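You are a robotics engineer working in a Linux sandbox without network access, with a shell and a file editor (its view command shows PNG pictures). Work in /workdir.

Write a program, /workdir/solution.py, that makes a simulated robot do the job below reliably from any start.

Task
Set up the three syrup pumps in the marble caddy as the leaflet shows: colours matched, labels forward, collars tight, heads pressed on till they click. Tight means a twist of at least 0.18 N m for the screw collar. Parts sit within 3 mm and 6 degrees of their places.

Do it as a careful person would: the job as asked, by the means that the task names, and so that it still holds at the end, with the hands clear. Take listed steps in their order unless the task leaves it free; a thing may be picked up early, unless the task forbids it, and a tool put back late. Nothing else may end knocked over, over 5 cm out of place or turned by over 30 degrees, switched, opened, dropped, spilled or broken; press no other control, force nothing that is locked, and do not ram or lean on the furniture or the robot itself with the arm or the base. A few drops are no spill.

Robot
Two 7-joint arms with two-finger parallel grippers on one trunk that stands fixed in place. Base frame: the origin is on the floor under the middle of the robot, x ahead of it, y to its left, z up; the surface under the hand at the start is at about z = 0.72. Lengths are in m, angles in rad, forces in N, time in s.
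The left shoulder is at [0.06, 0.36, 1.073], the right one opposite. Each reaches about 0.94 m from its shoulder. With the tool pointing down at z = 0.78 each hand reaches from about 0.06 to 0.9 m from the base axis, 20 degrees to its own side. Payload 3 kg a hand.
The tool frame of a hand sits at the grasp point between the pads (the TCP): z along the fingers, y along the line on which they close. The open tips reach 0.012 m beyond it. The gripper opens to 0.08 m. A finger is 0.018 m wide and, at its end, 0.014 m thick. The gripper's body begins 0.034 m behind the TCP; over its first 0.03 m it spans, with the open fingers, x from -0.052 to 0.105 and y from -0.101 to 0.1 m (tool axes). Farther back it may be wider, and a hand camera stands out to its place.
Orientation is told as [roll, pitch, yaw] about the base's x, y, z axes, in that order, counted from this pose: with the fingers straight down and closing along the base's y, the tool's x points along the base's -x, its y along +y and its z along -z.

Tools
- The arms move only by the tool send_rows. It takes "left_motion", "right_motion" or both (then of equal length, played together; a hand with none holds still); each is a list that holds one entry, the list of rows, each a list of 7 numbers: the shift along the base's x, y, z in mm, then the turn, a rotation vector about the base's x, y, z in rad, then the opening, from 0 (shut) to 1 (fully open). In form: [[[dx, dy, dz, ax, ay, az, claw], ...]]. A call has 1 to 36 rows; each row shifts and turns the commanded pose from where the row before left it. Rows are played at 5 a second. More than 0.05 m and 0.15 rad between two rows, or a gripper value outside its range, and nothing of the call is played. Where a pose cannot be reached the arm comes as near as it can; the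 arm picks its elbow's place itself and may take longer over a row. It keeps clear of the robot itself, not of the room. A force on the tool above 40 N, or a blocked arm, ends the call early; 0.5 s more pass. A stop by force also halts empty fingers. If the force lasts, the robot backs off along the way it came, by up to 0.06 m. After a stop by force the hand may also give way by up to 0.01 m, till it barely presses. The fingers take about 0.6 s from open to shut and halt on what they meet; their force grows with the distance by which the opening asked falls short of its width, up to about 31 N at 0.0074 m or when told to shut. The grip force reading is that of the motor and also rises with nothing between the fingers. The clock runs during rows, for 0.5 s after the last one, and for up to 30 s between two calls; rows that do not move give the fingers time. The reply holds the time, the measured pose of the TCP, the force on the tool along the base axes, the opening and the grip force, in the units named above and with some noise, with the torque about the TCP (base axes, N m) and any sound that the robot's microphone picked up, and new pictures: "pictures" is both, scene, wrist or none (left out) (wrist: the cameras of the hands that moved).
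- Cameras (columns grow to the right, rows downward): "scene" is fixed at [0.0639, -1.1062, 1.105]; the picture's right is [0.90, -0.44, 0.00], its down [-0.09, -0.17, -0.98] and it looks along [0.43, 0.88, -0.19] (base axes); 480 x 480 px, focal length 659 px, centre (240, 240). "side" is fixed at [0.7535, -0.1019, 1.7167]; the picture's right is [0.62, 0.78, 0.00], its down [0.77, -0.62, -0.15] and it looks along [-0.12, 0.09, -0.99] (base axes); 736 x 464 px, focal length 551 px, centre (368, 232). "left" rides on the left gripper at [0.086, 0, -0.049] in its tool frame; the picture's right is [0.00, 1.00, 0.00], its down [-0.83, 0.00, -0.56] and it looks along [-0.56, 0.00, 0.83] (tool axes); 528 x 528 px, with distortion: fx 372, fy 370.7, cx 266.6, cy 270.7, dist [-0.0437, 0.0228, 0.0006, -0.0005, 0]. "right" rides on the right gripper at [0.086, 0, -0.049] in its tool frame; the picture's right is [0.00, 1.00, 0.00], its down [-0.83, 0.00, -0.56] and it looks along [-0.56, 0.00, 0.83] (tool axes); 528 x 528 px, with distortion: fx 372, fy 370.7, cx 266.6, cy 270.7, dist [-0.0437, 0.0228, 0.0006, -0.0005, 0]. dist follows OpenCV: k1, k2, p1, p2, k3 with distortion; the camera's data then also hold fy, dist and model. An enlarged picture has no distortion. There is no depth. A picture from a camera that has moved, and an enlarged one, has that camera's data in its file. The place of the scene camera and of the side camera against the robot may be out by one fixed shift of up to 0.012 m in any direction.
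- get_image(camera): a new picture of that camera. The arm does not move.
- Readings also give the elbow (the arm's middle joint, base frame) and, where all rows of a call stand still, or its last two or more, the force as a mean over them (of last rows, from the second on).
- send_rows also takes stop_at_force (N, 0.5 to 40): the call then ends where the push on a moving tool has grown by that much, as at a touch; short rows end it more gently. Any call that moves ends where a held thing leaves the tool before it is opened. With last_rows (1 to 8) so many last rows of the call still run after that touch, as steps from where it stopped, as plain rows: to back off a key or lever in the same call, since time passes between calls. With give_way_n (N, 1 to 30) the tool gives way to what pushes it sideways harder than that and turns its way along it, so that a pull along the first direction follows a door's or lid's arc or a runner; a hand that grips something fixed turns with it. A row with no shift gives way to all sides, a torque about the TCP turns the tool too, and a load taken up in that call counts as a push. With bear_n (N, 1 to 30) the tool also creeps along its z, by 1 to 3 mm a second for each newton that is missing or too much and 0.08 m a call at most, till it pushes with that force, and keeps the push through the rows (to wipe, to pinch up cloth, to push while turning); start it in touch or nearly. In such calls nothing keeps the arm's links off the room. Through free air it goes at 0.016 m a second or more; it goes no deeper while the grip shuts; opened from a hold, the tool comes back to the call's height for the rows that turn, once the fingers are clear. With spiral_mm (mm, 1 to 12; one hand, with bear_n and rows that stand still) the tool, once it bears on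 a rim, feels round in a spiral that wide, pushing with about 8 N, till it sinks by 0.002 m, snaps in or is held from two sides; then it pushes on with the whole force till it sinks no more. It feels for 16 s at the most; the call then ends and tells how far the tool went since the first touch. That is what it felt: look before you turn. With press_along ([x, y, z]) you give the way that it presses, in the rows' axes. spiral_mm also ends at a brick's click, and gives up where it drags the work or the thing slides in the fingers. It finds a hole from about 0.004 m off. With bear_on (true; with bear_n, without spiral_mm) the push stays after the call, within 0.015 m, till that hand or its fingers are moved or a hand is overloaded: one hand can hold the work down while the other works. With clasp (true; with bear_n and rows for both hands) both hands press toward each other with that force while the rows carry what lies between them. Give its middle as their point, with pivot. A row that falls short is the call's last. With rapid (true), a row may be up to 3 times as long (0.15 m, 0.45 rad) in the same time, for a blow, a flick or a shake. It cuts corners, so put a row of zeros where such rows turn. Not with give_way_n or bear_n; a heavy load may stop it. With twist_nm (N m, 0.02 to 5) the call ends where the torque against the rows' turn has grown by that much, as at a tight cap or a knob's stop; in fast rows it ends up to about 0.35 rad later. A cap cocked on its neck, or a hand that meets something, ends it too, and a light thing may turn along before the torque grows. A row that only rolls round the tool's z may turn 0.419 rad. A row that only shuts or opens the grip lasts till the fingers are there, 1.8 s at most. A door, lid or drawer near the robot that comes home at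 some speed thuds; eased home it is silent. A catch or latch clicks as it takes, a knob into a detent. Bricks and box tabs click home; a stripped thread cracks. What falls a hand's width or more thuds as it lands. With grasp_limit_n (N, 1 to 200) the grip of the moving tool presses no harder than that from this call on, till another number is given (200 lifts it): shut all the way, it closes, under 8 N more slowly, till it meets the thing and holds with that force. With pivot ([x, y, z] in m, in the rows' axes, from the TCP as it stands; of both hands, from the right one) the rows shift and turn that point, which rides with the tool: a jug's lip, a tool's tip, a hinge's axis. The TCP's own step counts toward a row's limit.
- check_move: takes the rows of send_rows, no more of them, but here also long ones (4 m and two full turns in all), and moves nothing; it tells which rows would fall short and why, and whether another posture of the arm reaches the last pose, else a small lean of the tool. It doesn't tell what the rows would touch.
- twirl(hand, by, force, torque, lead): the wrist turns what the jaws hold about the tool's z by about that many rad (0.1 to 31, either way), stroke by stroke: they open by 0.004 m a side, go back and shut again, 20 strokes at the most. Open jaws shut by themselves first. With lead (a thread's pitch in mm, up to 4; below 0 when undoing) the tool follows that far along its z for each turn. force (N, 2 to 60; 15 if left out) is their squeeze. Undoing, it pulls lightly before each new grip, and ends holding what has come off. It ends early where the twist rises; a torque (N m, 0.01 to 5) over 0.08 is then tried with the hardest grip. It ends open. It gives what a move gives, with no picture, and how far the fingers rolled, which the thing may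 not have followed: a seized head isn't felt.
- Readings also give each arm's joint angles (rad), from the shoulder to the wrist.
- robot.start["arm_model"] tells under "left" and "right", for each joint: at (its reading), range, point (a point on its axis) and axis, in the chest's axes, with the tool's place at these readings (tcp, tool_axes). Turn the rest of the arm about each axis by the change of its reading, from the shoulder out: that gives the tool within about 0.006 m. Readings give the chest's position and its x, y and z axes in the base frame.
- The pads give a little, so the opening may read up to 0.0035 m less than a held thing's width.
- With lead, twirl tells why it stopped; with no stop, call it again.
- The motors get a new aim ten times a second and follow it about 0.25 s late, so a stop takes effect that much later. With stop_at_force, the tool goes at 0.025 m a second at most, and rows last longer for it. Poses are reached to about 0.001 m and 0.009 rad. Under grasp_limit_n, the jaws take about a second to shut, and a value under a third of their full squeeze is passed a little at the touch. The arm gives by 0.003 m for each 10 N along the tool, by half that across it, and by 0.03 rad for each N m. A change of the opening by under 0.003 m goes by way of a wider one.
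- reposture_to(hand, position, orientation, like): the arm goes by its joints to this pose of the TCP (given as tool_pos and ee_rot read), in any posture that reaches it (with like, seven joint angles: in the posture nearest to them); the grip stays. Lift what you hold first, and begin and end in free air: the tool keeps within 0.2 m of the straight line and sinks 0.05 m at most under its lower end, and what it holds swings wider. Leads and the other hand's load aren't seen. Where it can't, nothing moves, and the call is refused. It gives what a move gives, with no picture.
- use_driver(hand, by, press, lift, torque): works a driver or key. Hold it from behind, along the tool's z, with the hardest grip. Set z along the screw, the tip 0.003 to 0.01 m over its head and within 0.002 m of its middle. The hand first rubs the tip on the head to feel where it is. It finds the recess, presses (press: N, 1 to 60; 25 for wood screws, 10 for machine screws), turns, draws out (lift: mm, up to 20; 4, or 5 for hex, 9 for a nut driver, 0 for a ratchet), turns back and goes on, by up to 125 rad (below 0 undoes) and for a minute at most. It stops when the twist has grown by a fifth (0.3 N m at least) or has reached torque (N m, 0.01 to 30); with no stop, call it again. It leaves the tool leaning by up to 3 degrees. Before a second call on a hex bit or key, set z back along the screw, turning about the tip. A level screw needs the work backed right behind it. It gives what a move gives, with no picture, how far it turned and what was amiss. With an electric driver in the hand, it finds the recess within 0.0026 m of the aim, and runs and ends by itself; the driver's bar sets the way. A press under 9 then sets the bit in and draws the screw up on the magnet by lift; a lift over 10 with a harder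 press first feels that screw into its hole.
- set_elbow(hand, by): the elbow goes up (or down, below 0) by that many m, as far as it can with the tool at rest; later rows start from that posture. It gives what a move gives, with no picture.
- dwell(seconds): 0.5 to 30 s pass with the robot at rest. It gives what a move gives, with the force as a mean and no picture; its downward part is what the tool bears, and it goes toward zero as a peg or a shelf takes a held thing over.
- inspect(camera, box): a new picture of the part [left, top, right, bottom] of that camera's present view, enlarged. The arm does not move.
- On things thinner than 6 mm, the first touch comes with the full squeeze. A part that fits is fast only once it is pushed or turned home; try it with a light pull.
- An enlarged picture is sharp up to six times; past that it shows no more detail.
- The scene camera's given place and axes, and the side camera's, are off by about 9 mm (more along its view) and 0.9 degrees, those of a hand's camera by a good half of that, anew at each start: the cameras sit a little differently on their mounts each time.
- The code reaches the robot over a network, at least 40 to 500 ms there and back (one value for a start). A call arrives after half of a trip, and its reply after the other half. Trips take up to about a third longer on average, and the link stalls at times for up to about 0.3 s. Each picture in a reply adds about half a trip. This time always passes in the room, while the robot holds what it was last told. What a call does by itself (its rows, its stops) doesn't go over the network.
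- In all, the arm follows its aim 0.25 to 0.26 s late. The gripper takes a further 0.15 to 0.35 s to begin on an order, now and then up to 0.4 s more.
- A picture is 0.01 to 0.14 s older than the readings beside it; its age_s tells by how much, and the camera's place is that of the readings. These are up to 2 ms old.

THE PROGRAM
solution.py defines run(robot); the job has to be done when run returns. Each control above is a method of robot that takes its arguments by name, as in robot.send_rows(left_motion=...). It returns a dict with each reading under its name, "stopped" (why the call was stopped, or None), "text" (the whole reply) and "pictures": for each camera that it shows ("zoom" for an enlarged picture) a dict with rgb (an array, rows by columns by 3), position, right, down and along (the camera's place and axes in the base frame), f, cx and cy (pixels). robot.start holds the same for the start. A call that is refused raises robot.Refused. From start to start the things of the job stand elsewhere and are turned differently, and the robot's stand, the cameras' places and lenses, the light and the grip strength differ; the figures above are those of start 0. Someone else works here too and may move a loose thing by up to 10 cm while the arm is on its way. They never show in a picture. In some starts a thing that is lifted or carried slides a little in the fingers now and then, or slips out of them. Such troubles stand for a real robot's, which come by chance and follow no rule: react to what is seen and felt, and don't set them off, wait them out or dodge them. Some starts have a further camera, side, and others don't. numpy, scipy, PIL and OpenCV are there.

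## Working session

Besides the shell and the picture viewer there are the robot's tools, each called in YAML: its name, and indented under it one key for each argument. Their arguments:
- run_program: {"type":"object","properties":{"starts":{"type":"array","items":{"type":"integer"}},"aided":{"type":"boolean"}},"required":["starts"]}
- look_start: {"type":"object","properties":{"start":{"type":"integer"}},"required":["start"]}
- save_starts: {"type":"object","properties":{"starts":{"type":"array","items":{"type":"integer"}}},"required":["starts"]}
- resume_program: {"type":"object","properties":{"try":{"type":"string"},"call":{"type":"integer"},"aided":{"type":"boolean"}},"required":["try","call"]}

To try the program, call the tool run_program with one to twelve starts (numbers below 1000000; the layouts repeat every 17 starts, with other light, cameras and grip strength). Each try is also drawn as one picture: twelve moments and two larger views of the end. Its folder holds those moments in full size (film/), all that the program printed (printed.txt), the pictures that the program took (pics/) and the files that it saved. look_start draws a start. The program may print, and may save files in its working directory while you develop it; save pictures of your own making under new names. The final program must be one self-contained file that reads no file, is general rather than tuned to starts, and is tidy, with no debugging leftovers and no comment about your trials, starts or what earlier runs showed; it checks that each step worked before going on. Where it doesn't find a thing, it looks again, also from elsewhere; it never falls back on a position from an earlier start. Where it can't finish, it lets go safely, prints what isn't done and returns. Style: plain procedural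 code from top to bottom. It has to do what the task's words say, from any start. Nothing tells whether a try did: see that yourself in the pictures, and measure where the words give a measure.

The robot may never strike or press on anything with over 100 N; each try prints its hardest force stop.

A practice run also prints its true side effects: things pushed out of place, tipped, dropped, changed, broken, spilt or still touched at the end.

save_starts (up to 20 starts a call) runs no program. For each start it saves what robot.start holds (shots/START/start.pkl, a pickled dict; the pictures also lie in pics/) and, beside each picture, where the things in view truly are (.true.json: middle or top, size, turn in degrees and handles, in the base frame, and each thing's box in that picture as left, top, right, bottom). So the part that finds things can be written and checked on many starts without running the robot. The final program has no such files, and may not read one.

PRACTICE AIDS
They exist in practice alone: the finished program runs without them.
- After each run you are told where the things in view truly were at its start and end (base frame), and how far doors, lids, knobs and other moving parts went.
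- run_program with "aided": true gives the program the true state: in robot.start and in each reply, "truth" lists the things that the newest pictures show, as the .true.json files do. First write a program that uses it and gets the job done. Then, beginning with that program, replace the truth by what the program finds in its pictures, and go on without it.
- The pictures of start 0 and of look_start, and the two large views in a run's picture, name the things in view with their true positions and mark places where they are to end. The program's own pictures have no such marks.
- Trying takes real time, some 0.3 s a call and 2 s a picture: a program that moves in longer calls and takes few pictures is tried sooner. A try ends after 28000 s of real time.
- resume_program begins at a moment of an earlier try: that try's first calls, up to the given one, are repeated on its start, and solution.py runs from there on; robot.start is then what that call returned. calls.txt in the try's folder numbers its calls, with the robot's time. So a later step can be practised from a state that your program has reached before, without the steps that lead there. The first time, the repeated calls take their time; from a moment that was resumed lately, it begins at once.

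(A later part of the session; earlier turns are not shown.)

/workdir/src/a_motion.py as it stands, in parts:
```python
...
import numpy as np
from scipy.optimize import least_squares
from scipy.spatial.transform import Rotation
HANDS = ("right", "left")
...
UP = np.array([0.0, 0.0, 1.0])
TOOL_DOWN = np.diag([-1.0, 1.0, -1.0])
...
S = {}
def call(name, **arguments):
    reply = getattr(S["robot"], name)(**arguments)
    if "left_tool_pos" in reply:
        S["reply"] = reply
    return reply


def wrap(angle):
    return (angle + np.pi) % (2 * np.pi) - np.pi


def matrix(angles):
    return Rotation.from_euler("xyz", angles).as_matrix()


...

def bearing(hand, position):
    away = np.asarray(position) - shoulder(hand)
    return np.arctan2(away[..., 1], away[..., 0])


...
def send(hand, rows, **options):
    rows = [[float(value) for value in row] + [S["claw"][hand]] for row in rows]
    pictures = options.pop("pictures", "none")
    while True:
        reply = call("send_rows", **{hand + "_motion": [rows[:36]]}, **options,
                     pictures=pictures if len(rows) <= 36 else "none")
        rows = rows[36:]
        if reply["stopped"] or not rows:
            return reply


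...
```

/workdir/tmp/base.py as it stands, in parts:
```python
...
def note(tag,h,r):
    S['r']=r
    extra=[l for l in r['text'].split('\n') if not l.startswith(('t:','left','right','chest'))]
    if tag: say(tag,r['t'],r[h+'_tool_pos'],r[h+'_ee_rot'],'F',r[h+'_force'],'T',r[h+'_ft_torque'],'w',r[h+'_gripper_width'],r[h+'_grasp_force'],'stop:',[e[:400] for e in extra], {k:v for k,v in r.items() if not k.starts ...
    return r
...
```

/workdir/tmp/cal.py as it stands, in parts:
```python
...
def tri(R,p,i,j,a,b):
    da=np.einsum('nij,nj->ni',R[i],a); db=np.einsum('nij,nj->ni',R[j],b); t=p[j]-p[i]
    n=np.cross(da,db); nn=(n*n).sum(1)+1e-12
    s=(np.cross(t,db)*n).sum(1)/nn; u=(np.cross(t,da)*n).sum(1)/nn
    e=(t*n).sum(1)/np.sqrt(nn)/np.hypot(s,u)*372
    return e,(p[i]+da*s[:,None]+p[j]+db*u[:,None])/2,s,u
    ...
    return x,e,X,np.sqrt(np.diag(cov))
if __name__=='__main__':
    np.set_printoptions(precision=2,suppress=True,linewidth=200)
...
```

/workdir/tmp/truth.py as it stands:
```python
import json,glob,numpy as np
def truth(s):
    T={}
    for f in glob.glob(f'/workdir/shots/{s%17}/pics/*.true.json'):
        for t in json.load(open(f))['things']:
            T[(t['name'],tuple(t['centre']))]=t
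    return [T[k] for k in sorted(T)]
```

```bash
cd /workdir && cat > src/b_vision.py <<'EOF'


def edge_field(image):
    """Edge direction as (cos 2a, sin 2a), scaled by the edge's strength against its surroundings."""
    gx, gy = cv2.Scharr(image, cv2.CV_32F, 1, 0) / 32, cv2.Scharr(image, cv2.CV_32F, 0, 1) / 32
    mean = np.full((1, 3), 1 / 3, np.float32)
    xx, yy, xy = (cv2.transform(product, mean) for product in (gx * gx, gy * gy, gx * gy))
    scale = np.sqrt((xx + yy + 1e-7) * (cv2.GaussianBlur(xx + yy, (0, 0), 3) + 0.015 ** 2))
    return np.dstack([(xx - yy) / scale, 2 * xy / scale])


def project(view, points):
    local = (points - view["p"]) @ view["R"]
    depth = np.maximum(local[..., 2], 1e-3)
    x, y = np.clip(local[..., 0] / depth, -3, 3), np.clip(local[..., 1] / depth, -3, 3)
    k1, k2, p1, p2, k3 = view["D"].tolist()
    r2 = x * x + y * y
    gain = 1 + r2 * (k1 + r2 * (k2 + r2 * k3))
    (fx, _, cx), (_, fy, cy), _ = view["K"].tolist()
    return np.stack([fx * (x * gain + 2 * p1 * x * y + p2 * (r2 + 2 * x * x)) + cx,
                     fy * (y * gain + p1 * (r2 + 2 * y * y) + 2 * p2 * x * y) + cy], -1)


def sample(image, pixels):
    return cv2.remap(image, np.asarray(pixels, np.float32), None, cv2.INTER_LINEAR)


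def place_camera(view):
    fix = S["mount"][view["hand"]]
    view["R"] = view["R0"] @ Rotation.from_rotvec(fix[3:]).as_matrix()
    view["p"] = view["p0"] + view["R0"] @ fix[:3]


def mask_fingers(view, margin):
    mask = np.zeros(view["rgb"].shape[:2], np.uint8)
    mask[3:-3, 3:-3] = 1
    position, axes = view["tool"]
    for side in (-1, 1):
        corners = [[x * (half + margin), side * (view["width"] / 2 + y), z]
                   for z, half, thick in ((0.012 + margin, 0.009, 0.015), (-0.008, 0.0105, 0.02), (-0.034, 0.0115, 0.03))
                   for x in (-1, 1) for y in (-margin, thick + margin)]
        outline = project(view, position + np.array(corners) @ axes.T)
        cv2.fillConvexPoly(mask, cv2.convexHull(outline.astype(np.int32)), 0)
    view["mask"] = mask


def make_view(hand, reply):
    picture = reply["pictures"][hand]
    axes = np.column_stack([picture["right"], picture["down"], picture["along"]])
    view = {"hand": hand, "rgb": picture["rgb"], "D": np.array(picture.get("dist", np.zeros(5)), float),
            "K": np.array([[picture["f"], 0, picture["cx"]], [0, picture.get("fy", picture["f"]), picture["cy"]], [0, 0, 1]]),
            "R0": Rotation.from_matrix(axes).as_matrix(), "p0": np.array(picture["position"], float),
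            "tool": (np.array(reply[hand + "_tool_pos"], float), matrix(reply[hand + "_ee_rot"]) @ TOOL_DOWN),
            "width": reply[hand + "_gripper_width"]}
    view["log"] = cv2.GaussianBlur(np.log(view["rgb"].astype(np.float32) + 10), (0, 0), 0.7)
    view["field"] = edge_field(view["log"])
    place_camera(view)
    mask_fingers(view, 0.001)
    return view


def levelled_grey(view, blur, gain):
    grey = view["log"].mean(2)
    return np.clip(128 + gain * (grey - cv2.GaussianBlur(grey, (0, 0), blur)), 0, 255).astype(np.uint8)


def ray_gaps(views, first, second, rays_first, rays_second):
    axes, places = np.array([view["R"] for view in views]), np.array([view["p"] for view in views])
    a, b = np.einsum("nij,nj->ni", axes[first], rays_first), np.einsum("nij,nj->ni", axes[second], rays_second)
    base, normal = places[second] - places[first], np.cross(a, b)
    size = (normal * normal).sum(1) + 1e-12
    along_a, along_b = (np.cross(base, b) * normal).sum(1) / size, (np.cross(base, a) * normal).sum(1) / size
    gap = (base * normal).sum(1) / np.sqrt(size) / np.hypot(along_a, along_b) * views[0]["K"][0, 0]
    return gap, (np.minimum(along_a, along_b) > 0.1) & (np.maximum(along_a, along_b) < 1.5)


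def calibrate(views):
    """Finds how the two hand cameras really sit, so that rays to the same spots meet."""
    features, matches = [], []
    finder = cv2.SIFT_create(1500, contrastThreshold=0.015, enable_precise_upscale=True)
    for view in views:
        mask_fingers(view, 0.012)
        keys, looks = finder.detectAndCompute(levelled_grey(view, 25, 120), view["mask"])
        small = np.array([key.size < 12 for key in keys])
        flat = cv2.undistortPoints(np.array([key.pt for key in keys])[small, None], view["K"], view["D"])[:, 0]
        rays = np.c_[flat, np.ones(len(flat))]
        features.append((rays / np.linalg.norm(rays, axis=1)[:, None], np.sqrt(looks / looks.sum(1)[:, None])[small]))
    for i, (rays, looks) in enumerate(features):
        for j, (other_rays, other_looks) in enumerate(features[:i]):
            if np.linalg.norm(views[i]["p"] - views[j]["p"]) > 0.05:
                likeness = looks @ other_looks.T
                best, top = likeness.argmax(1), np.partition(likeness, -2, axis=1)[:, -2:]
                good = (1 - top[:, 1] < 0.64 * (1 - top[:, 0])) & (likeness.argmax(0)[best] == np.arange(len(best)))
                matches.append(np.c_[np.tile([i, j], (good.sum(), 1)), rays[good], other_rays[best[good]]])
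    matches = np.vstack(matches)

    def gaps(fix, chosen):
        S["mount"] = {"right": fix[:6], "left": fix[6:]}
        for view in views:
            place_camera(view)
        return ray_gaps(views, chosen[:, 0].astype(int), chosen[:, 1].astype(int), chosen[:, 2:5], chosen[:, 5:])

    fix, usual = np.zeros(12), np.tile([0.02] * 3 + [0.04] * 3, 2)
    for gate, softness in ((15, 3), (4, 1), (1.5, 0.3)):
        gap, in_range = gaps(fix, matches)
        kept = matches[in_range & (abs(gap) < gate)]
        fix = least_squares(lambda trial: np.r_[gaps(trial, kept)[0], trial / usual], fix,
                            loss="cauchy", f_scale=softness, x_scale=0.01).x
    gap = gaps(fix, kept)[0]
    for view in views:
        mask_fingers(view, 0.001)
    return len(kept) > 300 and np.median(abs(gap)) < 0.5
EOF
cat > tmp/lib.py <<'EOF'
import sys,glob,pickle,time,os
for f in sorted(glob.glob('/workdir/src/[a-e]_*.py')): exec(compile(open(f).read(),f,'exec'))
from truth import truth
np.set_printoptions(precision=2,suppress=True,linewidth=220)
SETS={int(d.split('start')[1])%17:d for d in glob.glob('/workdir/runs/01[234]_start*')}
def load(l):
    d=SETS[l]; S['mount']={h:np.zeros(6) for h in HANDS}; c=d+'/mount.pkl'
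    if os.path.exists(c): S['mount']=pickle.load(open(c,'rb'))
    V=[make_view(h,{'pictures':{h:pic},h+'_tool_pos':p,h+'_ee_rot':a,h+'_gripper_width':0.08}) for h,pic,p,a,q,e in pickle.load(open(d+'/log.pkl','rb'))]
    if not os.path.exists(c):
        t=time.time(); ok=calibrate(V); pickle.dump(S['mount'],open(c,'wb')); print(l,ok,'%.1f'%(time.time()-t),S['mount']['right']*1000,S['mount']['left']*1000)
    return V
def save(f,im): cv2.imwrite(f,np.ascontiguousarray(im[...,::-1]))
def grid(ims,cols,f='/workdir/tmp/a.png'):
    ims=list(ims)
    while len(ims)%cols: ims.append(ims[0]*0)
    save(f,np.vstack([np.hstack(ims[i:i+cols]) for i in range(0,len(ims),cols)]))
def true_things(l):
    T=[]
    for t in truth(l):
        n=t['name']; k=[w for w in ('caddy','bottle','ring','collar','head','pump') if w in n][0]
        p=np.array(t['centre'],float); p[2]-=t['size'][2]/2; y=np.radians(t['yaw'])
        if k=='head': p[:2]-=0.0125*np.array([np.sin(y),-np.cos(y)])
        c=[i for i,w in enumerate((('choc','brown'),('caramel','orange'),('vanilla','yellow'))) if any(q in n for q in w)]
        T.append(dict(kind=k,p=p,yaw=y,colour=c[0] if c else None))
    return T
EOF
cd tmp && python3 -c "
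from lib import *
for l in range(17): V=load(l)
"
```

```text
0 True 18.8 [ 3.15 -5.23 -3.34 -0.07  1.57 -4.02] [-0.87 -1.34 -3.81 -1.26  5.14 -3.7 ]
1 True 18.7 [ 1.93  2.54  3.18  8.53 -4.44 -1.24] [ 3.85 -1.83  1.9   0.52 -1.91 -1.16]
2 True 18.2 [ 0.61  5.26  3.11  4.32 -3.87 10.46] [  5.46   2.61 -15.62  -0.79   5.02   6.29]
3 True 17.5 [ 0.59  3.3   6.76  1.75 -1.88  0.56] [ 2.14  3.22  1.3  -6.9   1.75 -3.  ]
4 True 19.1 [ 1.69 -0.71 -2.99  5.   -1.01 -5.11] [-1.74  4.52 -2.12 -6.95 -4.92 11.69]
5 True 16.5 [-1.87  1.47 -0.77  4.31 10.16  4.39] [2.22 3.37 1.32 3.32 3.16 4.33]
6 True 20.4 [  0.69  -2.   -10.4    6.67  12.24   1.4 ] [  1.02   4.98 -13.29   0.48  10.87  -9.02]
7 True 19.6 [-0.8   4.87  5.46 -4.38  6.5  -5.5 ] [-3.83 -1.72 -4.72 -3.52  2.13 -5.99]
8 True 21.1 [ 0.41  2.7  -5.94 -7.12 -1.15 -0.87] [ 1.26  3.53 10.37 -2.25  3.3  -0.59]
9 True 17.9 [  3.98  -0.56   6.82   7.71   1.37 -10.  ] [-3.21 -0.32 11.68 -1.65  9.13  7.52]
10 True 14.9 [ 3.66  4.09 -4.54  1.16 -6.1   5.1 ] [-0.31  0.8   9.75  1.17  0.04 -6.27]
11 True 17.5 [ 5.46 -0.58  4.81 -1.32 -6.66 -2.87] [-3.69 -2.23  0.44  0.4   5.31  2.9 ]
12 True 17.3 [ 1.08 -1.41 -3.21 -7.39 -3.81  6.89] [-5.43  4.69 -8.03  0.14  3.59 -4.37]
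13 True 13.9 [ -0.34   5.3    6.39  -9.39   6.07 -10.58] [-4.32 -3.08 -7.94 -1.87 -0.01 -8.93]
14 True 17.7 [ -0.21   4.22 -10.57   5.43   7.38  11.36] [-2.63 -1.16  8.09  2.68  0.83  4.18]
15 True 13.3 [ -1.27   2.38 -11.94  -5.7    6.65  -8.87] [ -1.3   -1.98   4.97   4.04  -0.15 -11.06]
16 True 13.7 [ 0.34 -2.5   4.58 -3.05  1.28 -3.17] [ 2.5  -1.57 -3.51 -3.11 -0.08  8.34]
```

```bash
cd /workdir && cat > src/c_models.py <<'EOF'


# A model is a table of edge points in mm, about the middle of the thing's foot, with its front toward -y:
# point, direction, the normals of the two faces that meet there, and the radius if it is a rod's outline.
def circle(z, radius, seen="always"):
    angle = np.linspace(0, 2 * np.pi, int(16 + 2 * radius), endpoint=False)
    out = np.c_[np.cos(angle), np.sin(angle), 0 * angle]
    normal = out * {"always": 0, "outside": 1, "inside": -1}[seen]
    return np.c_[out * radius + UP * z, np.cross(UP, out), normal, normal, 0 * angle]


def line(start, end, faces=((0, 0, 0), (0, 0, 0)), radius=0.0, spacing=3.5):
    start, end = np.array(start, float), np.array(end, float)
    length = np.linalg.norm(end - start)
    count = max(2, round(length / spacing))
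    share = (np.arange(count)[:, None] + 0.5) / count
    return np.c_[start + share * (end - start), np.tile(np.r_[(end - start) / length, faces[0], faces[1], radius], (count, 1))]


def rod(start, end, radius):
    return np.vstack([line(start, end, radius=side * radius, spacing=2) for side in (-1, 1)])


def frame(x, y, z, half_x, half_y, seen="always"):
    edges = []
    for nx, ny in ((1, 0), (0, 1), (-1, 0), (0, -1)):
        middle, half = np.array([x + nx * half_x, y + ny * half_y, z]), np.array([-ny * half_x, nx * half_y, 0])
        normal = np.array([nx, ny, 0]) * (seen == "outside")
        edges.append(line(middle - half, middle + half, (normal, normal)))
    return np.vstack(edges)


def uprights(half_x, half_y, low, high):
    return np.vstack([line((a * half_x, b * half_y, low), (a * half_x, b * half_y, high), ((a, 0, 0), (0, b, 0)), spacing=5)
                      for a in (-1, 1) for b in (-1, 1)])


POCKETS = (-85, 0, 85)
MODELS = {
    "caddy": np.vstack([frame(0, 0, 34, 130, 42), frame(0, 0, 0, 130, 42, "outside"), uprights(130, 42, 0, 34)]
                       + [frame(x, 0, 34, 24.25, 24.25) for x in POCKETS] + [frame(x, -33, 34, 25, 5) for x in POCKETS]),
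    "bottle": np.vstack([circle(128, 12.5), circle(128, 10.5), rod((0, 0, 102), (0, 0, 126), 12.5), frame(0, 0, 100, 23, 23),
                         frame(0, 0, 83, 21, 21), frame(0, 0, 0, 23, 23, "outside"), uprights(23, 23, 0, 100)]),
    "ring": np.vstack([circle(9, 19), circle(9, 14), circle(0, 19, "outside"), circle(0, 14, "inside")]),
    "pump": np.vstack([circle(146, 4), circle(132, 7), circle(114, 12.25), rod((0, 0, 133), (0, 0, 146), 4),
                       rod((0, 0, 116), (0, 0, 132), 7), circle(112, 12.25, "outside")]),
    "collar": np.vstack([circle(19, 17.5), circle(19, 8), circle(0, 17.5, "outside"), rod((0, 0, 0), (0, 0, 19), 17.5)]),
    "head": np.vstack([circle(24, 13), circle(0, 11, "outside"), rod((0, -14, 19.5), (0, -37, 19.5), 3),
                       rod((0, 0, 16), (0, 0, 24), 13)]),
}


def spin(yaw):
    return matrix([0, 0, yaw])


def edge_pixels(model, position, axes, view):
    """The model's edge points that a view can show: in space, in the picture, and their normals in the picture."""
    points, along = position + model[:, :3] @ axes.T / 1000, model[:, 3:6] @ axes.T
    sight = view["p"] - points
    sight /= np.linalg.norm(sight, axis=1)[:, None]
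    across = np.cross(along, sight)
    length = np.linalg.norm(across, axis=1)
    points = points + across / (length[:, None] + 1e-9) * model[:, 12:] / 1000
    facing = np.maximum((model[:, 6:9] * (sight @ axes)).sum(1), (model[:, 9:12] * (sight @ axes)).sum(1))
    pixels = project(view, points)
    shown = ((facing > 0.15) | ~model[:, 6:12].any(1)) & (length > 0.3) & (sample(view["mask"], pixels[None])[0] > 0)
    points, pixels = points[shown], pixels[shown]
    step = project(view, points + along[shown] * 1e-4) - pixels
    return points, pixels, np.c_[-step[:, 1], step[:, 0]] / np.linalg.norm(step, axis=1)[:, None]


def edge_profiles(view, pixels, normals, offsets):
    field = sample(view["field"], pixels[:, None] + normals[:, None] * offsets[:, None])
    return (field[..., 0] * (normals[:, :1] ** 2 - normals[:, 1:] ** 2) + field[..., 1] * 2 * normals[:, :1] * normals[:, 1:])


def match(model, position, axes, views):
    """How well the model's edges lie on edges of the views: near 0 for chance, about 1 for a clear thing."""
    total, count = 0.0, 0
    for view in views:
        _, pixels, normals = edge_pixels(model, position, axes, view)
        if len(pixels):
            total += edge_profiles(view, pixels, normals, np.array([-0.7, 0, 0.7])).max(1).sum()
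            count += len(pixels)
    return total / (count + 0.1 * len(model))


def fit(model, position, axes, views, spread, centre=None, basis=np.eye(3)):
    """Shifts and turns the model onto the views' edges; spread: how far off it may be along and about the basis."""
    spread, rounds = np.array(spread, float), 4
    random, offsets = np.random.default_rng(0), np.arange(-40, 40.1, 0.5)
    pivot = np.zeros(3) if centre is None else axes.T @ (centre - position)
    moved = np.zeros(6)
    for stage in range(rounds):
        centre, slopes, profiles = position + axes @ pivot, [], []
        for view in views:
            points, pixels, normals = edge_pixels(model, position, axes, view)
            if len(points):
                pull = np.column_stack([((project(view, points + e * 1e-5) - pixels) * normals).sum(1) / 1e-5 for e in np.eye(3)])
                slopes.append(np.c_[pull @ basis, np.cross(points - centre, pull) @ basis] * spread)
                profiles.append(edge_profiles(view, pixels, normals, offsets))
        if not slopes:
            break
        slopes, profiles = np.vstack(slopes).astype(np.float32), np.vstack(profiles).astype(np.float32)
        starts = np.arange(len(slopes)) * len(offsets) + len(offsets) // 2
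        mean, shape = np.zeros(6), np.eye(6) * 0.4 ** stage
        for _ in range(7):
            trials = mean + random.standard_normal((60 + 25 * np.count_nonzero(spread) ** 2, 6)) @ shape
            blur = np.clip(0.5 * np.median(np.linalg.norm(slopes @ shape.T, axis=1)), 0.8, 6)
            smooth = cv2.GaussianBlur(profiles, (0, 1), blur).ravel()
            shifts = np.clip(np.rint(2 * (trials.astype(np.float32) @ slopes.T)), -80, 80).astype(np.int32)
            scores = smooth[starts + shifts].mean(1) - 0.004 * ((trials + moved) ** 2 * (spread > 0)).sum(1)
            best = trials[np.argsort(scores)[-len(trials) // 10:]]
            shape = np.linalg.cholesky(0.8 * np.cov(best.T) + 0.2 * shape.T @ shape).T
            mean = best.mean(0)
        moved += mean
        axes = Rotation.from_rotvec(basis @ (mean * spread)[3:]).as_matrix() @ axes
        position = centre + basis @ (mean * spread)[:3] - axes @ pivot
    return position, axes, match(model, position, axes, views)


def plane_field(views, z, xs, ys):
    """The edges that all views agree on at one height, as seen from above."""
    grid = np.stack(np.meshgrid(xs[::4], ys[::4]) + (np.full((len(ys) // 4, len(xs) // 4), z),), -1)
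    grid[..., :2] += 1.5 * (xs[1] - xs[0])
    total, count = 0, 0
    for view in views:
        pixels = cv2.resize(project(view, grid).astype(np.float32), (len(xs), len(ys)))
        shown = cv2.erode(sample(view["mask"], pixels), np.ones((5, 5), np.uint8))
        total = total + edge_field(sample(view["log"], pixels)) * shown[..., None]
        count = count + shown.astype(np.float32)
    return total / (count[..., None] + 0.1 * len(views))


def candidates(kind, views, z, box, number):
    """The likeliest places and turns of an upright thing with its foot at height z within the box."""
    model, step = MODELS[kind], 0.002 if kind == "caddy" else 0.001
    level = model[(model[:, 5] == 0) & ~model[:, 6:12].any(1)].copy()
    level[:, :3] += np.cross(level[:, 3:6], UP) * level[:, 12:]
    half = int(np.linalg.norm(level[:, :2], axis=1).max() / 1000 / step) + 3
    xs, ys = (low + step * (np.arange(int((high - low) / step + 2 * half) // 4 * 4) - half) for low, high in (box[:2], box[2:]))
    fields = {height: cv2.GaussianBlur(plane_field(views, z + height / 1000, xs, ys), (0, 0), 0.9) for height in set(level[:, 2])}
    yaws = np.radians({"caddy": np.arange(0, 360, 2), "bottle": np.arange(0, 90, 6), "head": np.arange(0, 360, 8)}.get(kind, [0]))
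    best, best_yaw = np.full((len(ys), len(xs)), -9.0), np.zeros((len(ys), len(xs)))
    for yaw in yaws:
        score = 0
        for height, field in fields.items():
            edges = level[level[:, 2] == height]
            columns, rows = np.rint((edges[:, :3] @ spin(yaw).T)[:, :2] / 1000 / step).astype(int).T + half
            angle = 2 * (np.arctan2(edges[:, 4], edges[:, 3]) + yaw)
            for channel, weights in enumerate((-np.cos(angle), -np.sin(angle))):
                kernel = np.zeros((2 * half + 1, 2 * half + 1), np.float32)
                np.add.at(kernel, (rows, columns), weights / len(level))
                score = score + cv2.filter2D(field[..., channel], -1, kernel, borderType=cv2.BORDER_CONSTANT)
        best_yaw[score > best] = yaw
        best = np.maximum(best, score)
    best, found = np.ascontiguousarray(best[half:-half, half:-half]), []
    for _ in range(number):
        row, column = np.unravel_index(best.argmax(), best.shape)
        found.append((np.array([xs[column + half], ys[row + half], z]), spin(best_yaw[row + half, column + half]), best.max()))
        cv2.circle(best, (int(column), int(row)), 12, -9, -1)
    return found
EOF
cd tmp && cat > t1.py <<'EOF'
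from lib import *
for l in map(int,sys.argv[1:]):
    V=load(l)[::2]; T=true_things(l)
    for kind in MODELS:
        t=time.time(); z=0.728 if kind=='pump' else 0.72
        C=candidates(kind,V,z,(0.3,1.0,-0.5,0.5),3 if kind=='caddy' else 7); t1=time.time()-t
        out=''
        for p,R,s in C:
            p2,R2,s2=fit(MODELS[kind],p,R,V,[.002,.002,.001,0,0,0.05*(kind in('caddy','bottle','head'))])
            q=min(T,key=lambda q:np.linalg.norm((q['p']-p2)[:2])); e=(p2-q['p'])*1000
            hit=np.linalg.norm(e[:2])<5
            out+=' | %.2f/%.2f'%(s,s2)+(' *%s'%np.round(e,1) if hit and q['kind']==kind else ' '+q['kind'] if hit else '')
            if hit and q['kind']==kind and kind in('caddy','bottle','head'): dy=np.degrees(np.arctan2(R2[1,0],R2[0,0])-q['yaw']); m=90 if kind=='bottle' else 360; out+='%.1f'%((dy+m/2)%m-m/2)
        print(l,kind,'%.1f %.1f'%(t1,time.time()-t-t1),out)
EOF
python3 t1.py 0 8
```

```text
0 caddy 12.4 6.3  | 0.88/1.36 *[-0.   0.5  0.1]0.1 | 0.57/0.92 | 0.55/0.89
0 bottle 11.8 5.5  | 0.44/0.93 *[ 0.9 -0.5  0.8]0.5 | 0.39/0.84 *[ 0.  -0.1  0.9]-1.1 | 0.36/0.87 *[-0.5 -0.4  1.3]-0.5 | 0.16/0.38 pump | 0.15/0.35 pump | 0.14/0.30 pump | 0.13/0.23
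0 ring 2.0 3.1  | 0.94/1.27 *[-0.2  0.4  0.8] | 0.94/1.25 *[-0.8  0.3  0.8] | 0.71/1.08 *[0.  0.  0.5] | 0.50/0.73 collar | 0.47/0.73 collar | 0.47/0.75 collar | 0.40/0.54
0 pump 7.0 2.7  | 0.54/1.06 *[ 0.1 -0.4  0. ] | 0.52/1.06 *[ 0.2 -0.6 -0.1] | 0.45/0.98 *[-0.  -0.3  0. ] | 0.20/0.29 | 0.19/0.31 bottle | 0.15/0.28 bottle | 0.14/0.27 bottle
0 collar 2.8 3.4  | 1.00/1.42 *[ 0.6 -0.2  0.2] | 0.95/1.34 *[-0.9  0.4  0.5] | 0.89/1.30 *[ 0.2 -0.1  0.5] | 0.47/0.82 ring | 0.46/0.83 ring | 0.41/0.51 | 0.40/0.72
0 head 23.1 2.4  | 0.67/1.13 *[-0.7  0.5 -0.1]0.9 | 0.58/1.08 *[-0.1 -0.6 -0.3]1.3 | 0.44/0.78 *[-1.   1.   0.3]2.8 | 0.36/0.67 | 0.34/0.63 collar | 0.33/0.48 | 0.32/0.48
8 caddy 14.1 7.2  | 0.86/1.42 *[0.7 0.7 0.1]0.5 | 0.55/0.93 | 0.52/0.90
8 bottle 15.5 4.4  | 0.37/0.87 *[ 0.3 -0.7  0.5]-0.1 | 0.35/0.88 *[-0.5  1.7  1.9]0.8 | 0.33/0.81 *[-0.1  0.5  1.5]0.2 | 0.16/0.33 pump | 0.14/0.32 pump | 0.13/0.41 | 0.13/0.31
8 ring 2.1 3.5  | 0.99/1.32 *[-0.   1.   0.5] | 0.91/1.26 *[0.3 1.  0.4] | 0.66/1.05 *[0.2 0.3 0.7] | 0.49/0.82 collar | 0.48/0.82 collar | 0.48/0.73 collar | 0.38/0.53
8 pump 6.8 1.9  | 0.56/1.07 *[-0.1 -0.6 -0.1] | 0.54/1.04 *[ 0.1 -1.   0. ] | 0.46/1.04 *[ 0.1 -0.4 -0. ] | 0.22/0.55 bottle | 0.21/0.43 bottle | 0.16/0.30 | 0.14/0.50
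8 collar 2.2 3.0  | 1.04/1.56 *[0.1 1.7 0.3] | 1.00/1.54 *[-0.   1.   0.5] | 1.00/1.41 *[0.1 0.7 0.5] | 0.45/0.87 ring | 0.43/0.80 ring | 0.36/0.50 caddy | 0.36/0.70 ring
8 head 21.1 2.4  | 0.58/1.09 *[-0.5  0.5 -0.2]1.0 | 0.53/1.17 *[-0.4  1.4 -0.1]1.4 | 0.50/1.04 *[ 0.8  0.6 -0.1]-3.5 | 0.34/0.72 collar | 0.33/0.74 collar | 0.32/0.45 | 0.31/0.55
```

```bash
cd /workdir && python3 - <<'EOF'
import re
s=open('src/c_models.py').read()
a=s.index("    fields = {height:"); b=s.index("    best, found =")
s=s[:a]+'''    size = (fft.next_fast_len(len(ys)), fft.next_fast_len(len(xs)))
    spectra = {height: fft.fft2(cv2.GaussianBlur(plane_field(views, z + height / 1000, xs, ys), (0, 0), 0.9)
                                .view(np.complex64)[..., 0], size) for height in set(level[:, 2])}
    yaws = np.radians({"caddy": np.arange(0, 360, 2), "bottle": np.arange(0, 90, 6), "head": np.arange(0, 360, 8)}.get(kind, [0]))
    best, best_yaw = np.full((len(ys), len(xs)), -9.0), np.zeros((len(ys), len(xs)))
    for yaw in yaws:
        product = 0
        for height, spectrum in spectra.items():
            edges, kernel = level[level[:, 2] == height], np.zeros(size, np.complex64)
            columns, rows = np.rint((edges[:, :3] @ spin(yaw).T)[:, :2] / 1000 / step).astype(int).T
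            np.add.at(kernel, (-rows, -columns), -np.exp(-2j * (np.arctan2(edges[:, 4], edges[:, 3]) + yaw)) / len(level))
            product = product + spectrum * fft.fft2(kernel)
        score = fft.ifft2(product).real[:len(ys), :len(xs)]
        best_yaw[score > best] = yaw
        best = np.maximum(best, score)
'''+s[b:]
open('src/c_models.py','w').write(s)
s=open('src/a_motion.py').read()
s=s.replace("from scipy.optimize","from scipy import fft\nfrom scipy.optimize")
open('src/a_motion.py','w').write(s)
EOF
cd tmp; python3 t1.py 0 | cut -c1-100; python3 -c "
import pickle
for d in ('006','007','008','009'):
    L=pickle.load(open('/workdir/runs/%s_start0/log.pkl'%d,'rb')); print(d,[(i,l[0],l[1][0],l[2]['rgb'].shape[0]) for i,l in enumerate(L)])"
```

```text
0 caddy 4.7 6.9  | 0.88/1.36 *[-0.   0.5  0.1]0.1 | 0.57/0.92 | 0.55/0.89
0 bottle 7.9 5.5  | 0.44/0.93 *[ 0.9 -0.5  0.8]0.5 | 0.39/0.84 *[ 0.  -0.1  0.9]-1.1 | 0.36/0.87 *[-
0 ring 2.0 3.5  | 0.94/1.27 *[-0.2  0.4  0.8] | 0.94/1.25 *[-0.8  0.3  0.8] | 0.71/1.08 *[0.  0.  0.
0 pump 6.2 2.3  | 0.54/1.06 *[ 0.1 -0.4  0. ] | 0.52/1.06 *[ 0.2 -0.6 -0.1] | 0.45/0.98 *[-0.  -0.3 
0 collar 2.0 2.6  | 1.00/1.42 *[ 0.6 -0.2  0.2] | 0.95/1.34 *[-0.9  0.4  0.5] | 0.89/1.30 *[ 0.2 -0.
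0 head 8.4 2.3  | 0.67/1.13 *[-0.7  0.5 -0.1]0.9 | 0.58/1.08 *[-0.1 -0.6 -0.3]1.3 | 0.44/0.78 *[-1. 
006 [(0, 'bottle hover', 'r', 528), (1, 'bottle pre', 'r', 528), (2, 'bottle held', 'r', 528), (3, 'bottle held', 's', 480), (4, 'bottle over', 'r', 528), (5, 'over', 's', 480), (6, 'in', 's', 480), (7, 'bottle in', 'r', 528), (8, 'bottle placed', 'r', 528), (9, 'bottle placed2', 'r', 528), (10, 'ring hover', 'r', 528), (11, 'ring hover z', 'r', 528), (12, 'ring pre', 'r', 528), (13, 'ring held', 'r', 528), (14, 'ring over', 'r', 528), (15, 'ring over', 's', 480), (16, 'ring in', 's', 480), (17, 'ring in', 'r', 528), (18, 'ring placed', 'r', 528), (19, 'ring placed', 's', 480), (20, 'pump hover', 'r', 528), (21, 'pump hover z', 'r', 528), (22, 'pump pre', 'r', 528), (23, 'pump held', 'r', 528), (24, 'pump over', 'r', 528), (25, 'pump over', 's', 480), (26, 'pump mid', 's', 480), (27, 'pump mid', 'r', 528), (28, 'pump in', 's', 480), (29, 'pump in', 'r', 528), (30, 'pump placed', 'r', 528), (31, 'pump placed', 's', 480), (32, 'collar hover', 'r', 528), (33, 'collar hover z', 'r', 528), (34, 'collar pre', 'r', 528), (35, 'collar held', 'r', 528), (36, 'collar over', 'r', 528), (37, 'collar over', 's', 480), (38, 'collar in', 's', 480), (39, 'collar in', 'r', 528)]
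007 [(0, 'spiral', 's', 480), (1, 'collar spiral', 'r', 528), (2, 'twirl', 's', 480), (3, 'collar twirl', 'r', 528), (4, 'twirl', 's', 480), (5, 'collar twirl', 'r', 528), (6, 'collar placed', 'r', 528), (7, 'collar placed', 's', 480), (8, 'head hover', 'r', 528), (9, 'head hover z', 'r', 528), (10, 'head hover', 'r', 528), (11, 'head hover z', 'r', 528)]
008 [(0, 'head x', 'r', 528), (1, 'head pre', 'r', 528), (2, 'head held', 'r', 528), (3, 'head over', 'r', 528), (4, 'head over', 's', 480), (5, 'head touch', 's', 480), (6, 'head touch', 'r', 528), (7, 'spiral', 's', 480), (8, 'head spiral', 'r', 528), (9, 'pressed', 's', 480), (10, 'head pressed', 'r', 528), (11, 'head placed', 'r', 528), (12, 'head placed', 's', 480)]
009 [(0, 'head pre', 'r', 528), (1, 'head held', 'r', 528), (2, 'head over', 'r', 528), (3, 'head over', 's', 480), (4, 'head touch', 's', 480), (5, 'head touch', 'r', 528), (6, 'spiral', 's', 480), (7, 'head spiral', 'r', 528), (8, 'pressed', 's', 480), (9, 'head pressed', 'r', 528), (10, 'head placed', 'r', 528), (11, 'head placed', 's', 480)]
```

```bash
cd /workdir/tmp && cat >> lib.py <<'EOF'
X0=np.array([-1.79,-1.11,1.77,2.25,-1.84,-5.47,1.45,1.97,10.57,2.16,-6.48,-9.24])/1000
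def old(run,i,w=0.08):
    tag,h,pic,(p,R)=pickle.load(open('/workdir/runs/%s_start0/log.pkl'%run,'rb'))[i]
    S['mount']={'left':X0[:6],'right':X0[6:]}
    return make_view(h,{'pictures':{h:pic},h+'_tool_pos':p,h+'_ee_rot':Rotation.from_matrix(R).as_euler('xyz'),h+'_gripper_width':w})
def overlay(v,items,size=500,half=None,gain=True):
    px=[edge_pixels(m,p,R,v)[1] for m,p,R in items]; a=np.vstack(px)
    if not len(a): return np.zeros((size,size,3),np.uint8)
    c=(a.min(0)+a.max(0))/2; h=half or (a.max(0)-a.min(0)).max()/2*1.25+4; k=size/2/h
    im=cv2.warpAffine(v['rgb'],np.array([[k,0,size/2-k*c[0]],[0,k,size/2-k*c[1]]]),(size,size),flags=cv2.INTER_CUBIC)
    if gain: im=np.clip(255*(im/np.percentile(im,99.5))**0.7,0,255).astype(np.uint8)
    for q,col in zip(px,[(0,255,0),(255,0,255),(0,255,255),(255,0,0)]*4):
        for u in (q-c)*k+size/2: cv2.circle(im,(int(u[0]*16),int(u[1]*16)),16,col,-1,cv2.LINE_AA,4)
    return im
EOF
cat > t2.py <<'EOF'
from lib import *
T=true_things(0); ims=[]
for run,idx,kind in (('006',(0,1),'bottle'),('006',(10,12),'ring'),('006',(20,22),'pump'),('006',(32,34),'collar'),('007',(8,10),'head'),('008',(0,1),'head')):
    V=[old(run,i) for i in idx]; tp=V[-1]['tool'][0]
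    q=min([q for q in T if q['kind']==kind],key=lambda q:np.linalg.norm((q['p']-tp)[:2]))
    p,R,s=fit(MODELS[kind],q['p'],spin(q['yaw']),V,[.002,.002,.001,0,0,0.05*(kind in('bottle','head'))])
    print(kind,(p-q['p'])*1000,np.degrees(wrap(np.arctan2(R[1,0],R[0,0])-q['yaw'])),s)
    ims+=[overlay(v,[(MODELS[kind],p,R)],400) for v in V]
grid(ims,4)
EOF
python3 t2.py
```

```text
bottle [ 1.49  0.67 -1.09] 4.0776398680442645 0.6935253902596081
ring [0.77 0.51 0.04] 0.0 1.2670751218274579
pump [-0.44  0.61  0.52] 0.0 0.9815242438623528
collar [ 1.31  0.02 -0.4 ] 0.0 1.1466084965292673
head [ 0.2   0.39 -2.53] -0.457873679587779 1.0866730009161276
head [ 0.03  0.08 -1.65] 0.570161765631739 1.069711976408665
```

View /workdir/tmp/a.png

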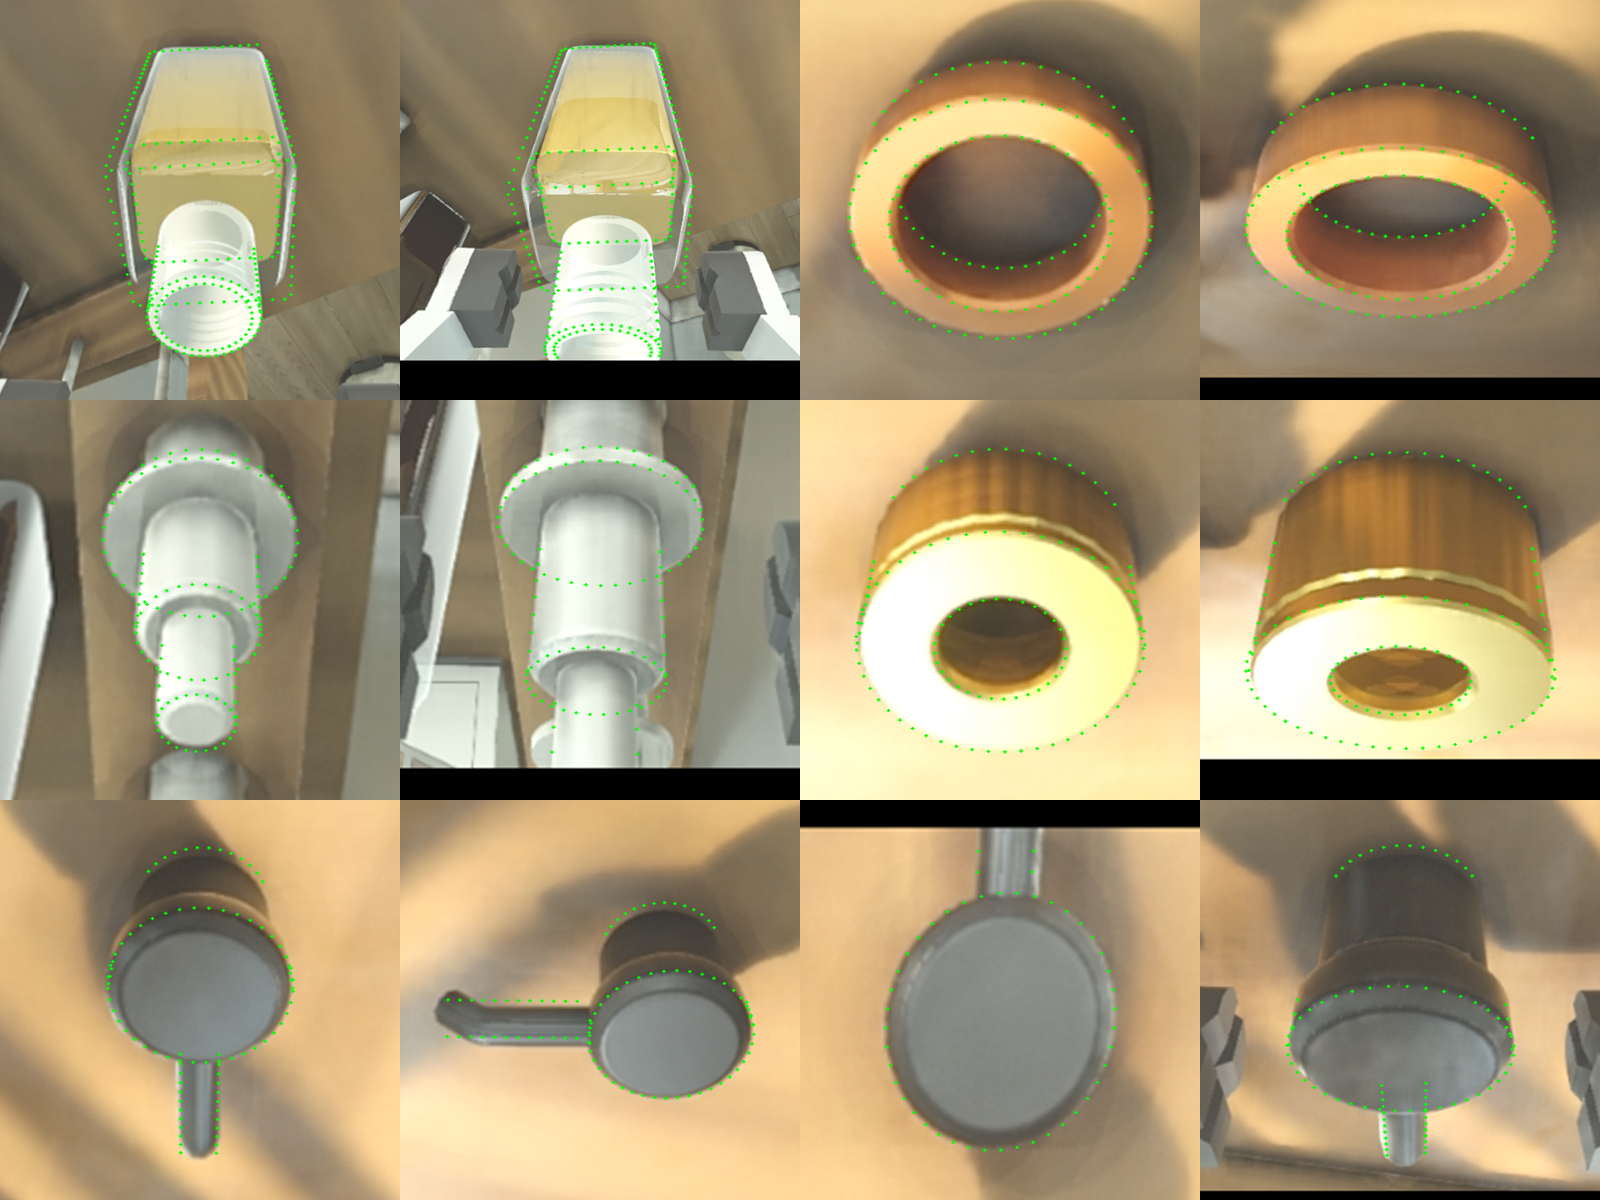

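```bash
cd /workdir/tmp && cat > t3.py <<'EOF'
from lib import *
def score(m,p,R,V):
    t=0;n=0
    for v in V:
        _,px,nr=edge_pixels(m,p,R,v)
        if len(px): t+=edge_profiles(v,px,nr,np.zeros(1)).sum(); n+=len(px)
    return t,n
def maps(make,A,Z,inst):
    # make(a,z) -> model ; all at once
    M=[make(a,z) for z in Z for a in A]; idx=np.concatenate([np.full(len(m),k) for k,m in enumerate(M)]); M=np.vstack(M)
    t=np.zeros(idx.max()+1); n=t.copy()
    for p,R,V in inst:
        for v in V:
            for c in range(0,len(M),30000):
                m=M[c:c+30000]; pts,px,nr=edge_pixels(m,p,R,v); sh=S['shown']
                if len(px): s=edge_profiles(v,px,nr,np.zeros(1))[:,0]; t+=np.bincount(idx[c:c+30000][sh],s,len(t)); n+=np.bincount(idx[c:c+30000][sh],minlength=len(t))
    return (t/(n+1)).reshape(len(Z),len(A))
src=open('/workdir/src/c_models.py').read(); a=src.index('def edge_pixels'); b=src.index('def edge_profiles')
exec(src[a:b].replace("    points, pixels = points[shown]","    S['shown']=shown\n    points, pixels = points[shown]"))
def show(m,A,Z,title,w=380,h=700):
    im=cv2.applyColorMap(np.clip(m[::-1]/1.5*255,0,255).astype(np.uint8),cv2.COLORMAP_INFERNO)[...,::-1]; im=cv2.resize(im,(w,h),interpolation=cv2.INTER_CUBIC)
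    cv2.putText(im,title,(60,12),0,0.5,(0,255,0))
    for a in A[A%2==0]: x=int((a-A[0])/(A[1]-A[0])*w/len(A)+w/len(A)/2); cv2.putText(im,'%d'%a,(x-6,h-10),0,0.35,(0,255,255)); im[h-6:,x]=255
    st=2 if np.ptp(Z)<60 else 5
    for z in Z[Z%st==0]: y=h-1-int((z-Z[0])/(Z[1]-Z[0])*h/len(Z)+h/len(Z)/2); cv2.putText(im,'%d'%z,(6,y+4),0,0.35,(0,255,255)); im[y,:5]=255
    pk=(cv2.dilate(m,np.ones((5,5)))==m)&(m>0.35); print(title,[(float(A[j]),float(Z[i]),round(float(m[i,j]),2)) for i,j in zip(*np.nonzero(pk))][:14])
    return im
if __name__=='__main__':
    inst={k:[] for k in MODELS}
    for l in (0,2,7,12):
        V=load(l)[::2]
        for q in true_things(l):
            k=q['kind']
            if k=='caddy': continue
            p=q['p'].copy(); p[2]=0.728 if k=='pump' else 0.72
            W=[v for v in V if len(edge_pixels(MODELS[k],p,spin(q['yaw']),v)[0])>20]
            p,R,s=fit(MODELS[k],p,spin(q['yaw']),W,[.001,.001,0,0,0,0]); inst[k].append((p,R,W))
    ims=[]
    A=np.arange(8,16,.25); Z=np.arange(-3,28,.5); ims.append(show(maps(lambda a,z:circle(z,a),A,Z,inst['head']),A,Z,'head'))
    A=np.arange(6,20,.25); Z=np.arange(-3,23,.5); ims.append(show(maps(lambda a,z:circle(z,a),A,Z,inst['collar']),A,Z,'collar'))
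    A=np.arange(8,16,.25); Z=np.arange(94,132,.5); ims.append(show(maps(lambda a,z:circle(z,a),A,Z,inst['bottle']),A,Z,'neck'))
    A=np.arange(18,26,.25); Z=np.arange(-4,106,1.); ims.append(show(maps(lambda a,z:np.vstack([line(spin(k*np.pi/2)@[-16,a,z],spin(k*np.pi/2)@[16,a,z],spacing=6) for k in range(4)]),A,Z,inst['bottle']),A,Z,'body'))
    grid(ims,4)
EOF
time python3 t3.py
```

```text
head [(10.75, 0.5, 0.58), (12.75, 22.5, 0.85), (10.75, 25.0, 0.93)]
collar [(18.5, 2.5, 0.6), (7.5, 18.0, 1.43), (17.0, 19.0, 1.09)]
neck [(13.0, 100.5, 0.85), (12.25, 128.0, 0.9)]
body [(23.75, 3.0, 0.59), (25.0, 73.0, 0.41), (24.25, 78.0, 0.44), (20.75, 84.0, 0.69), (24.0, 91.0, 0.56), (23.0, 96.0, 0.58), (20.0, 100.0, 0.57)]
real	1m24.221s
user	1m38.919s
sys	0m1.877s
```

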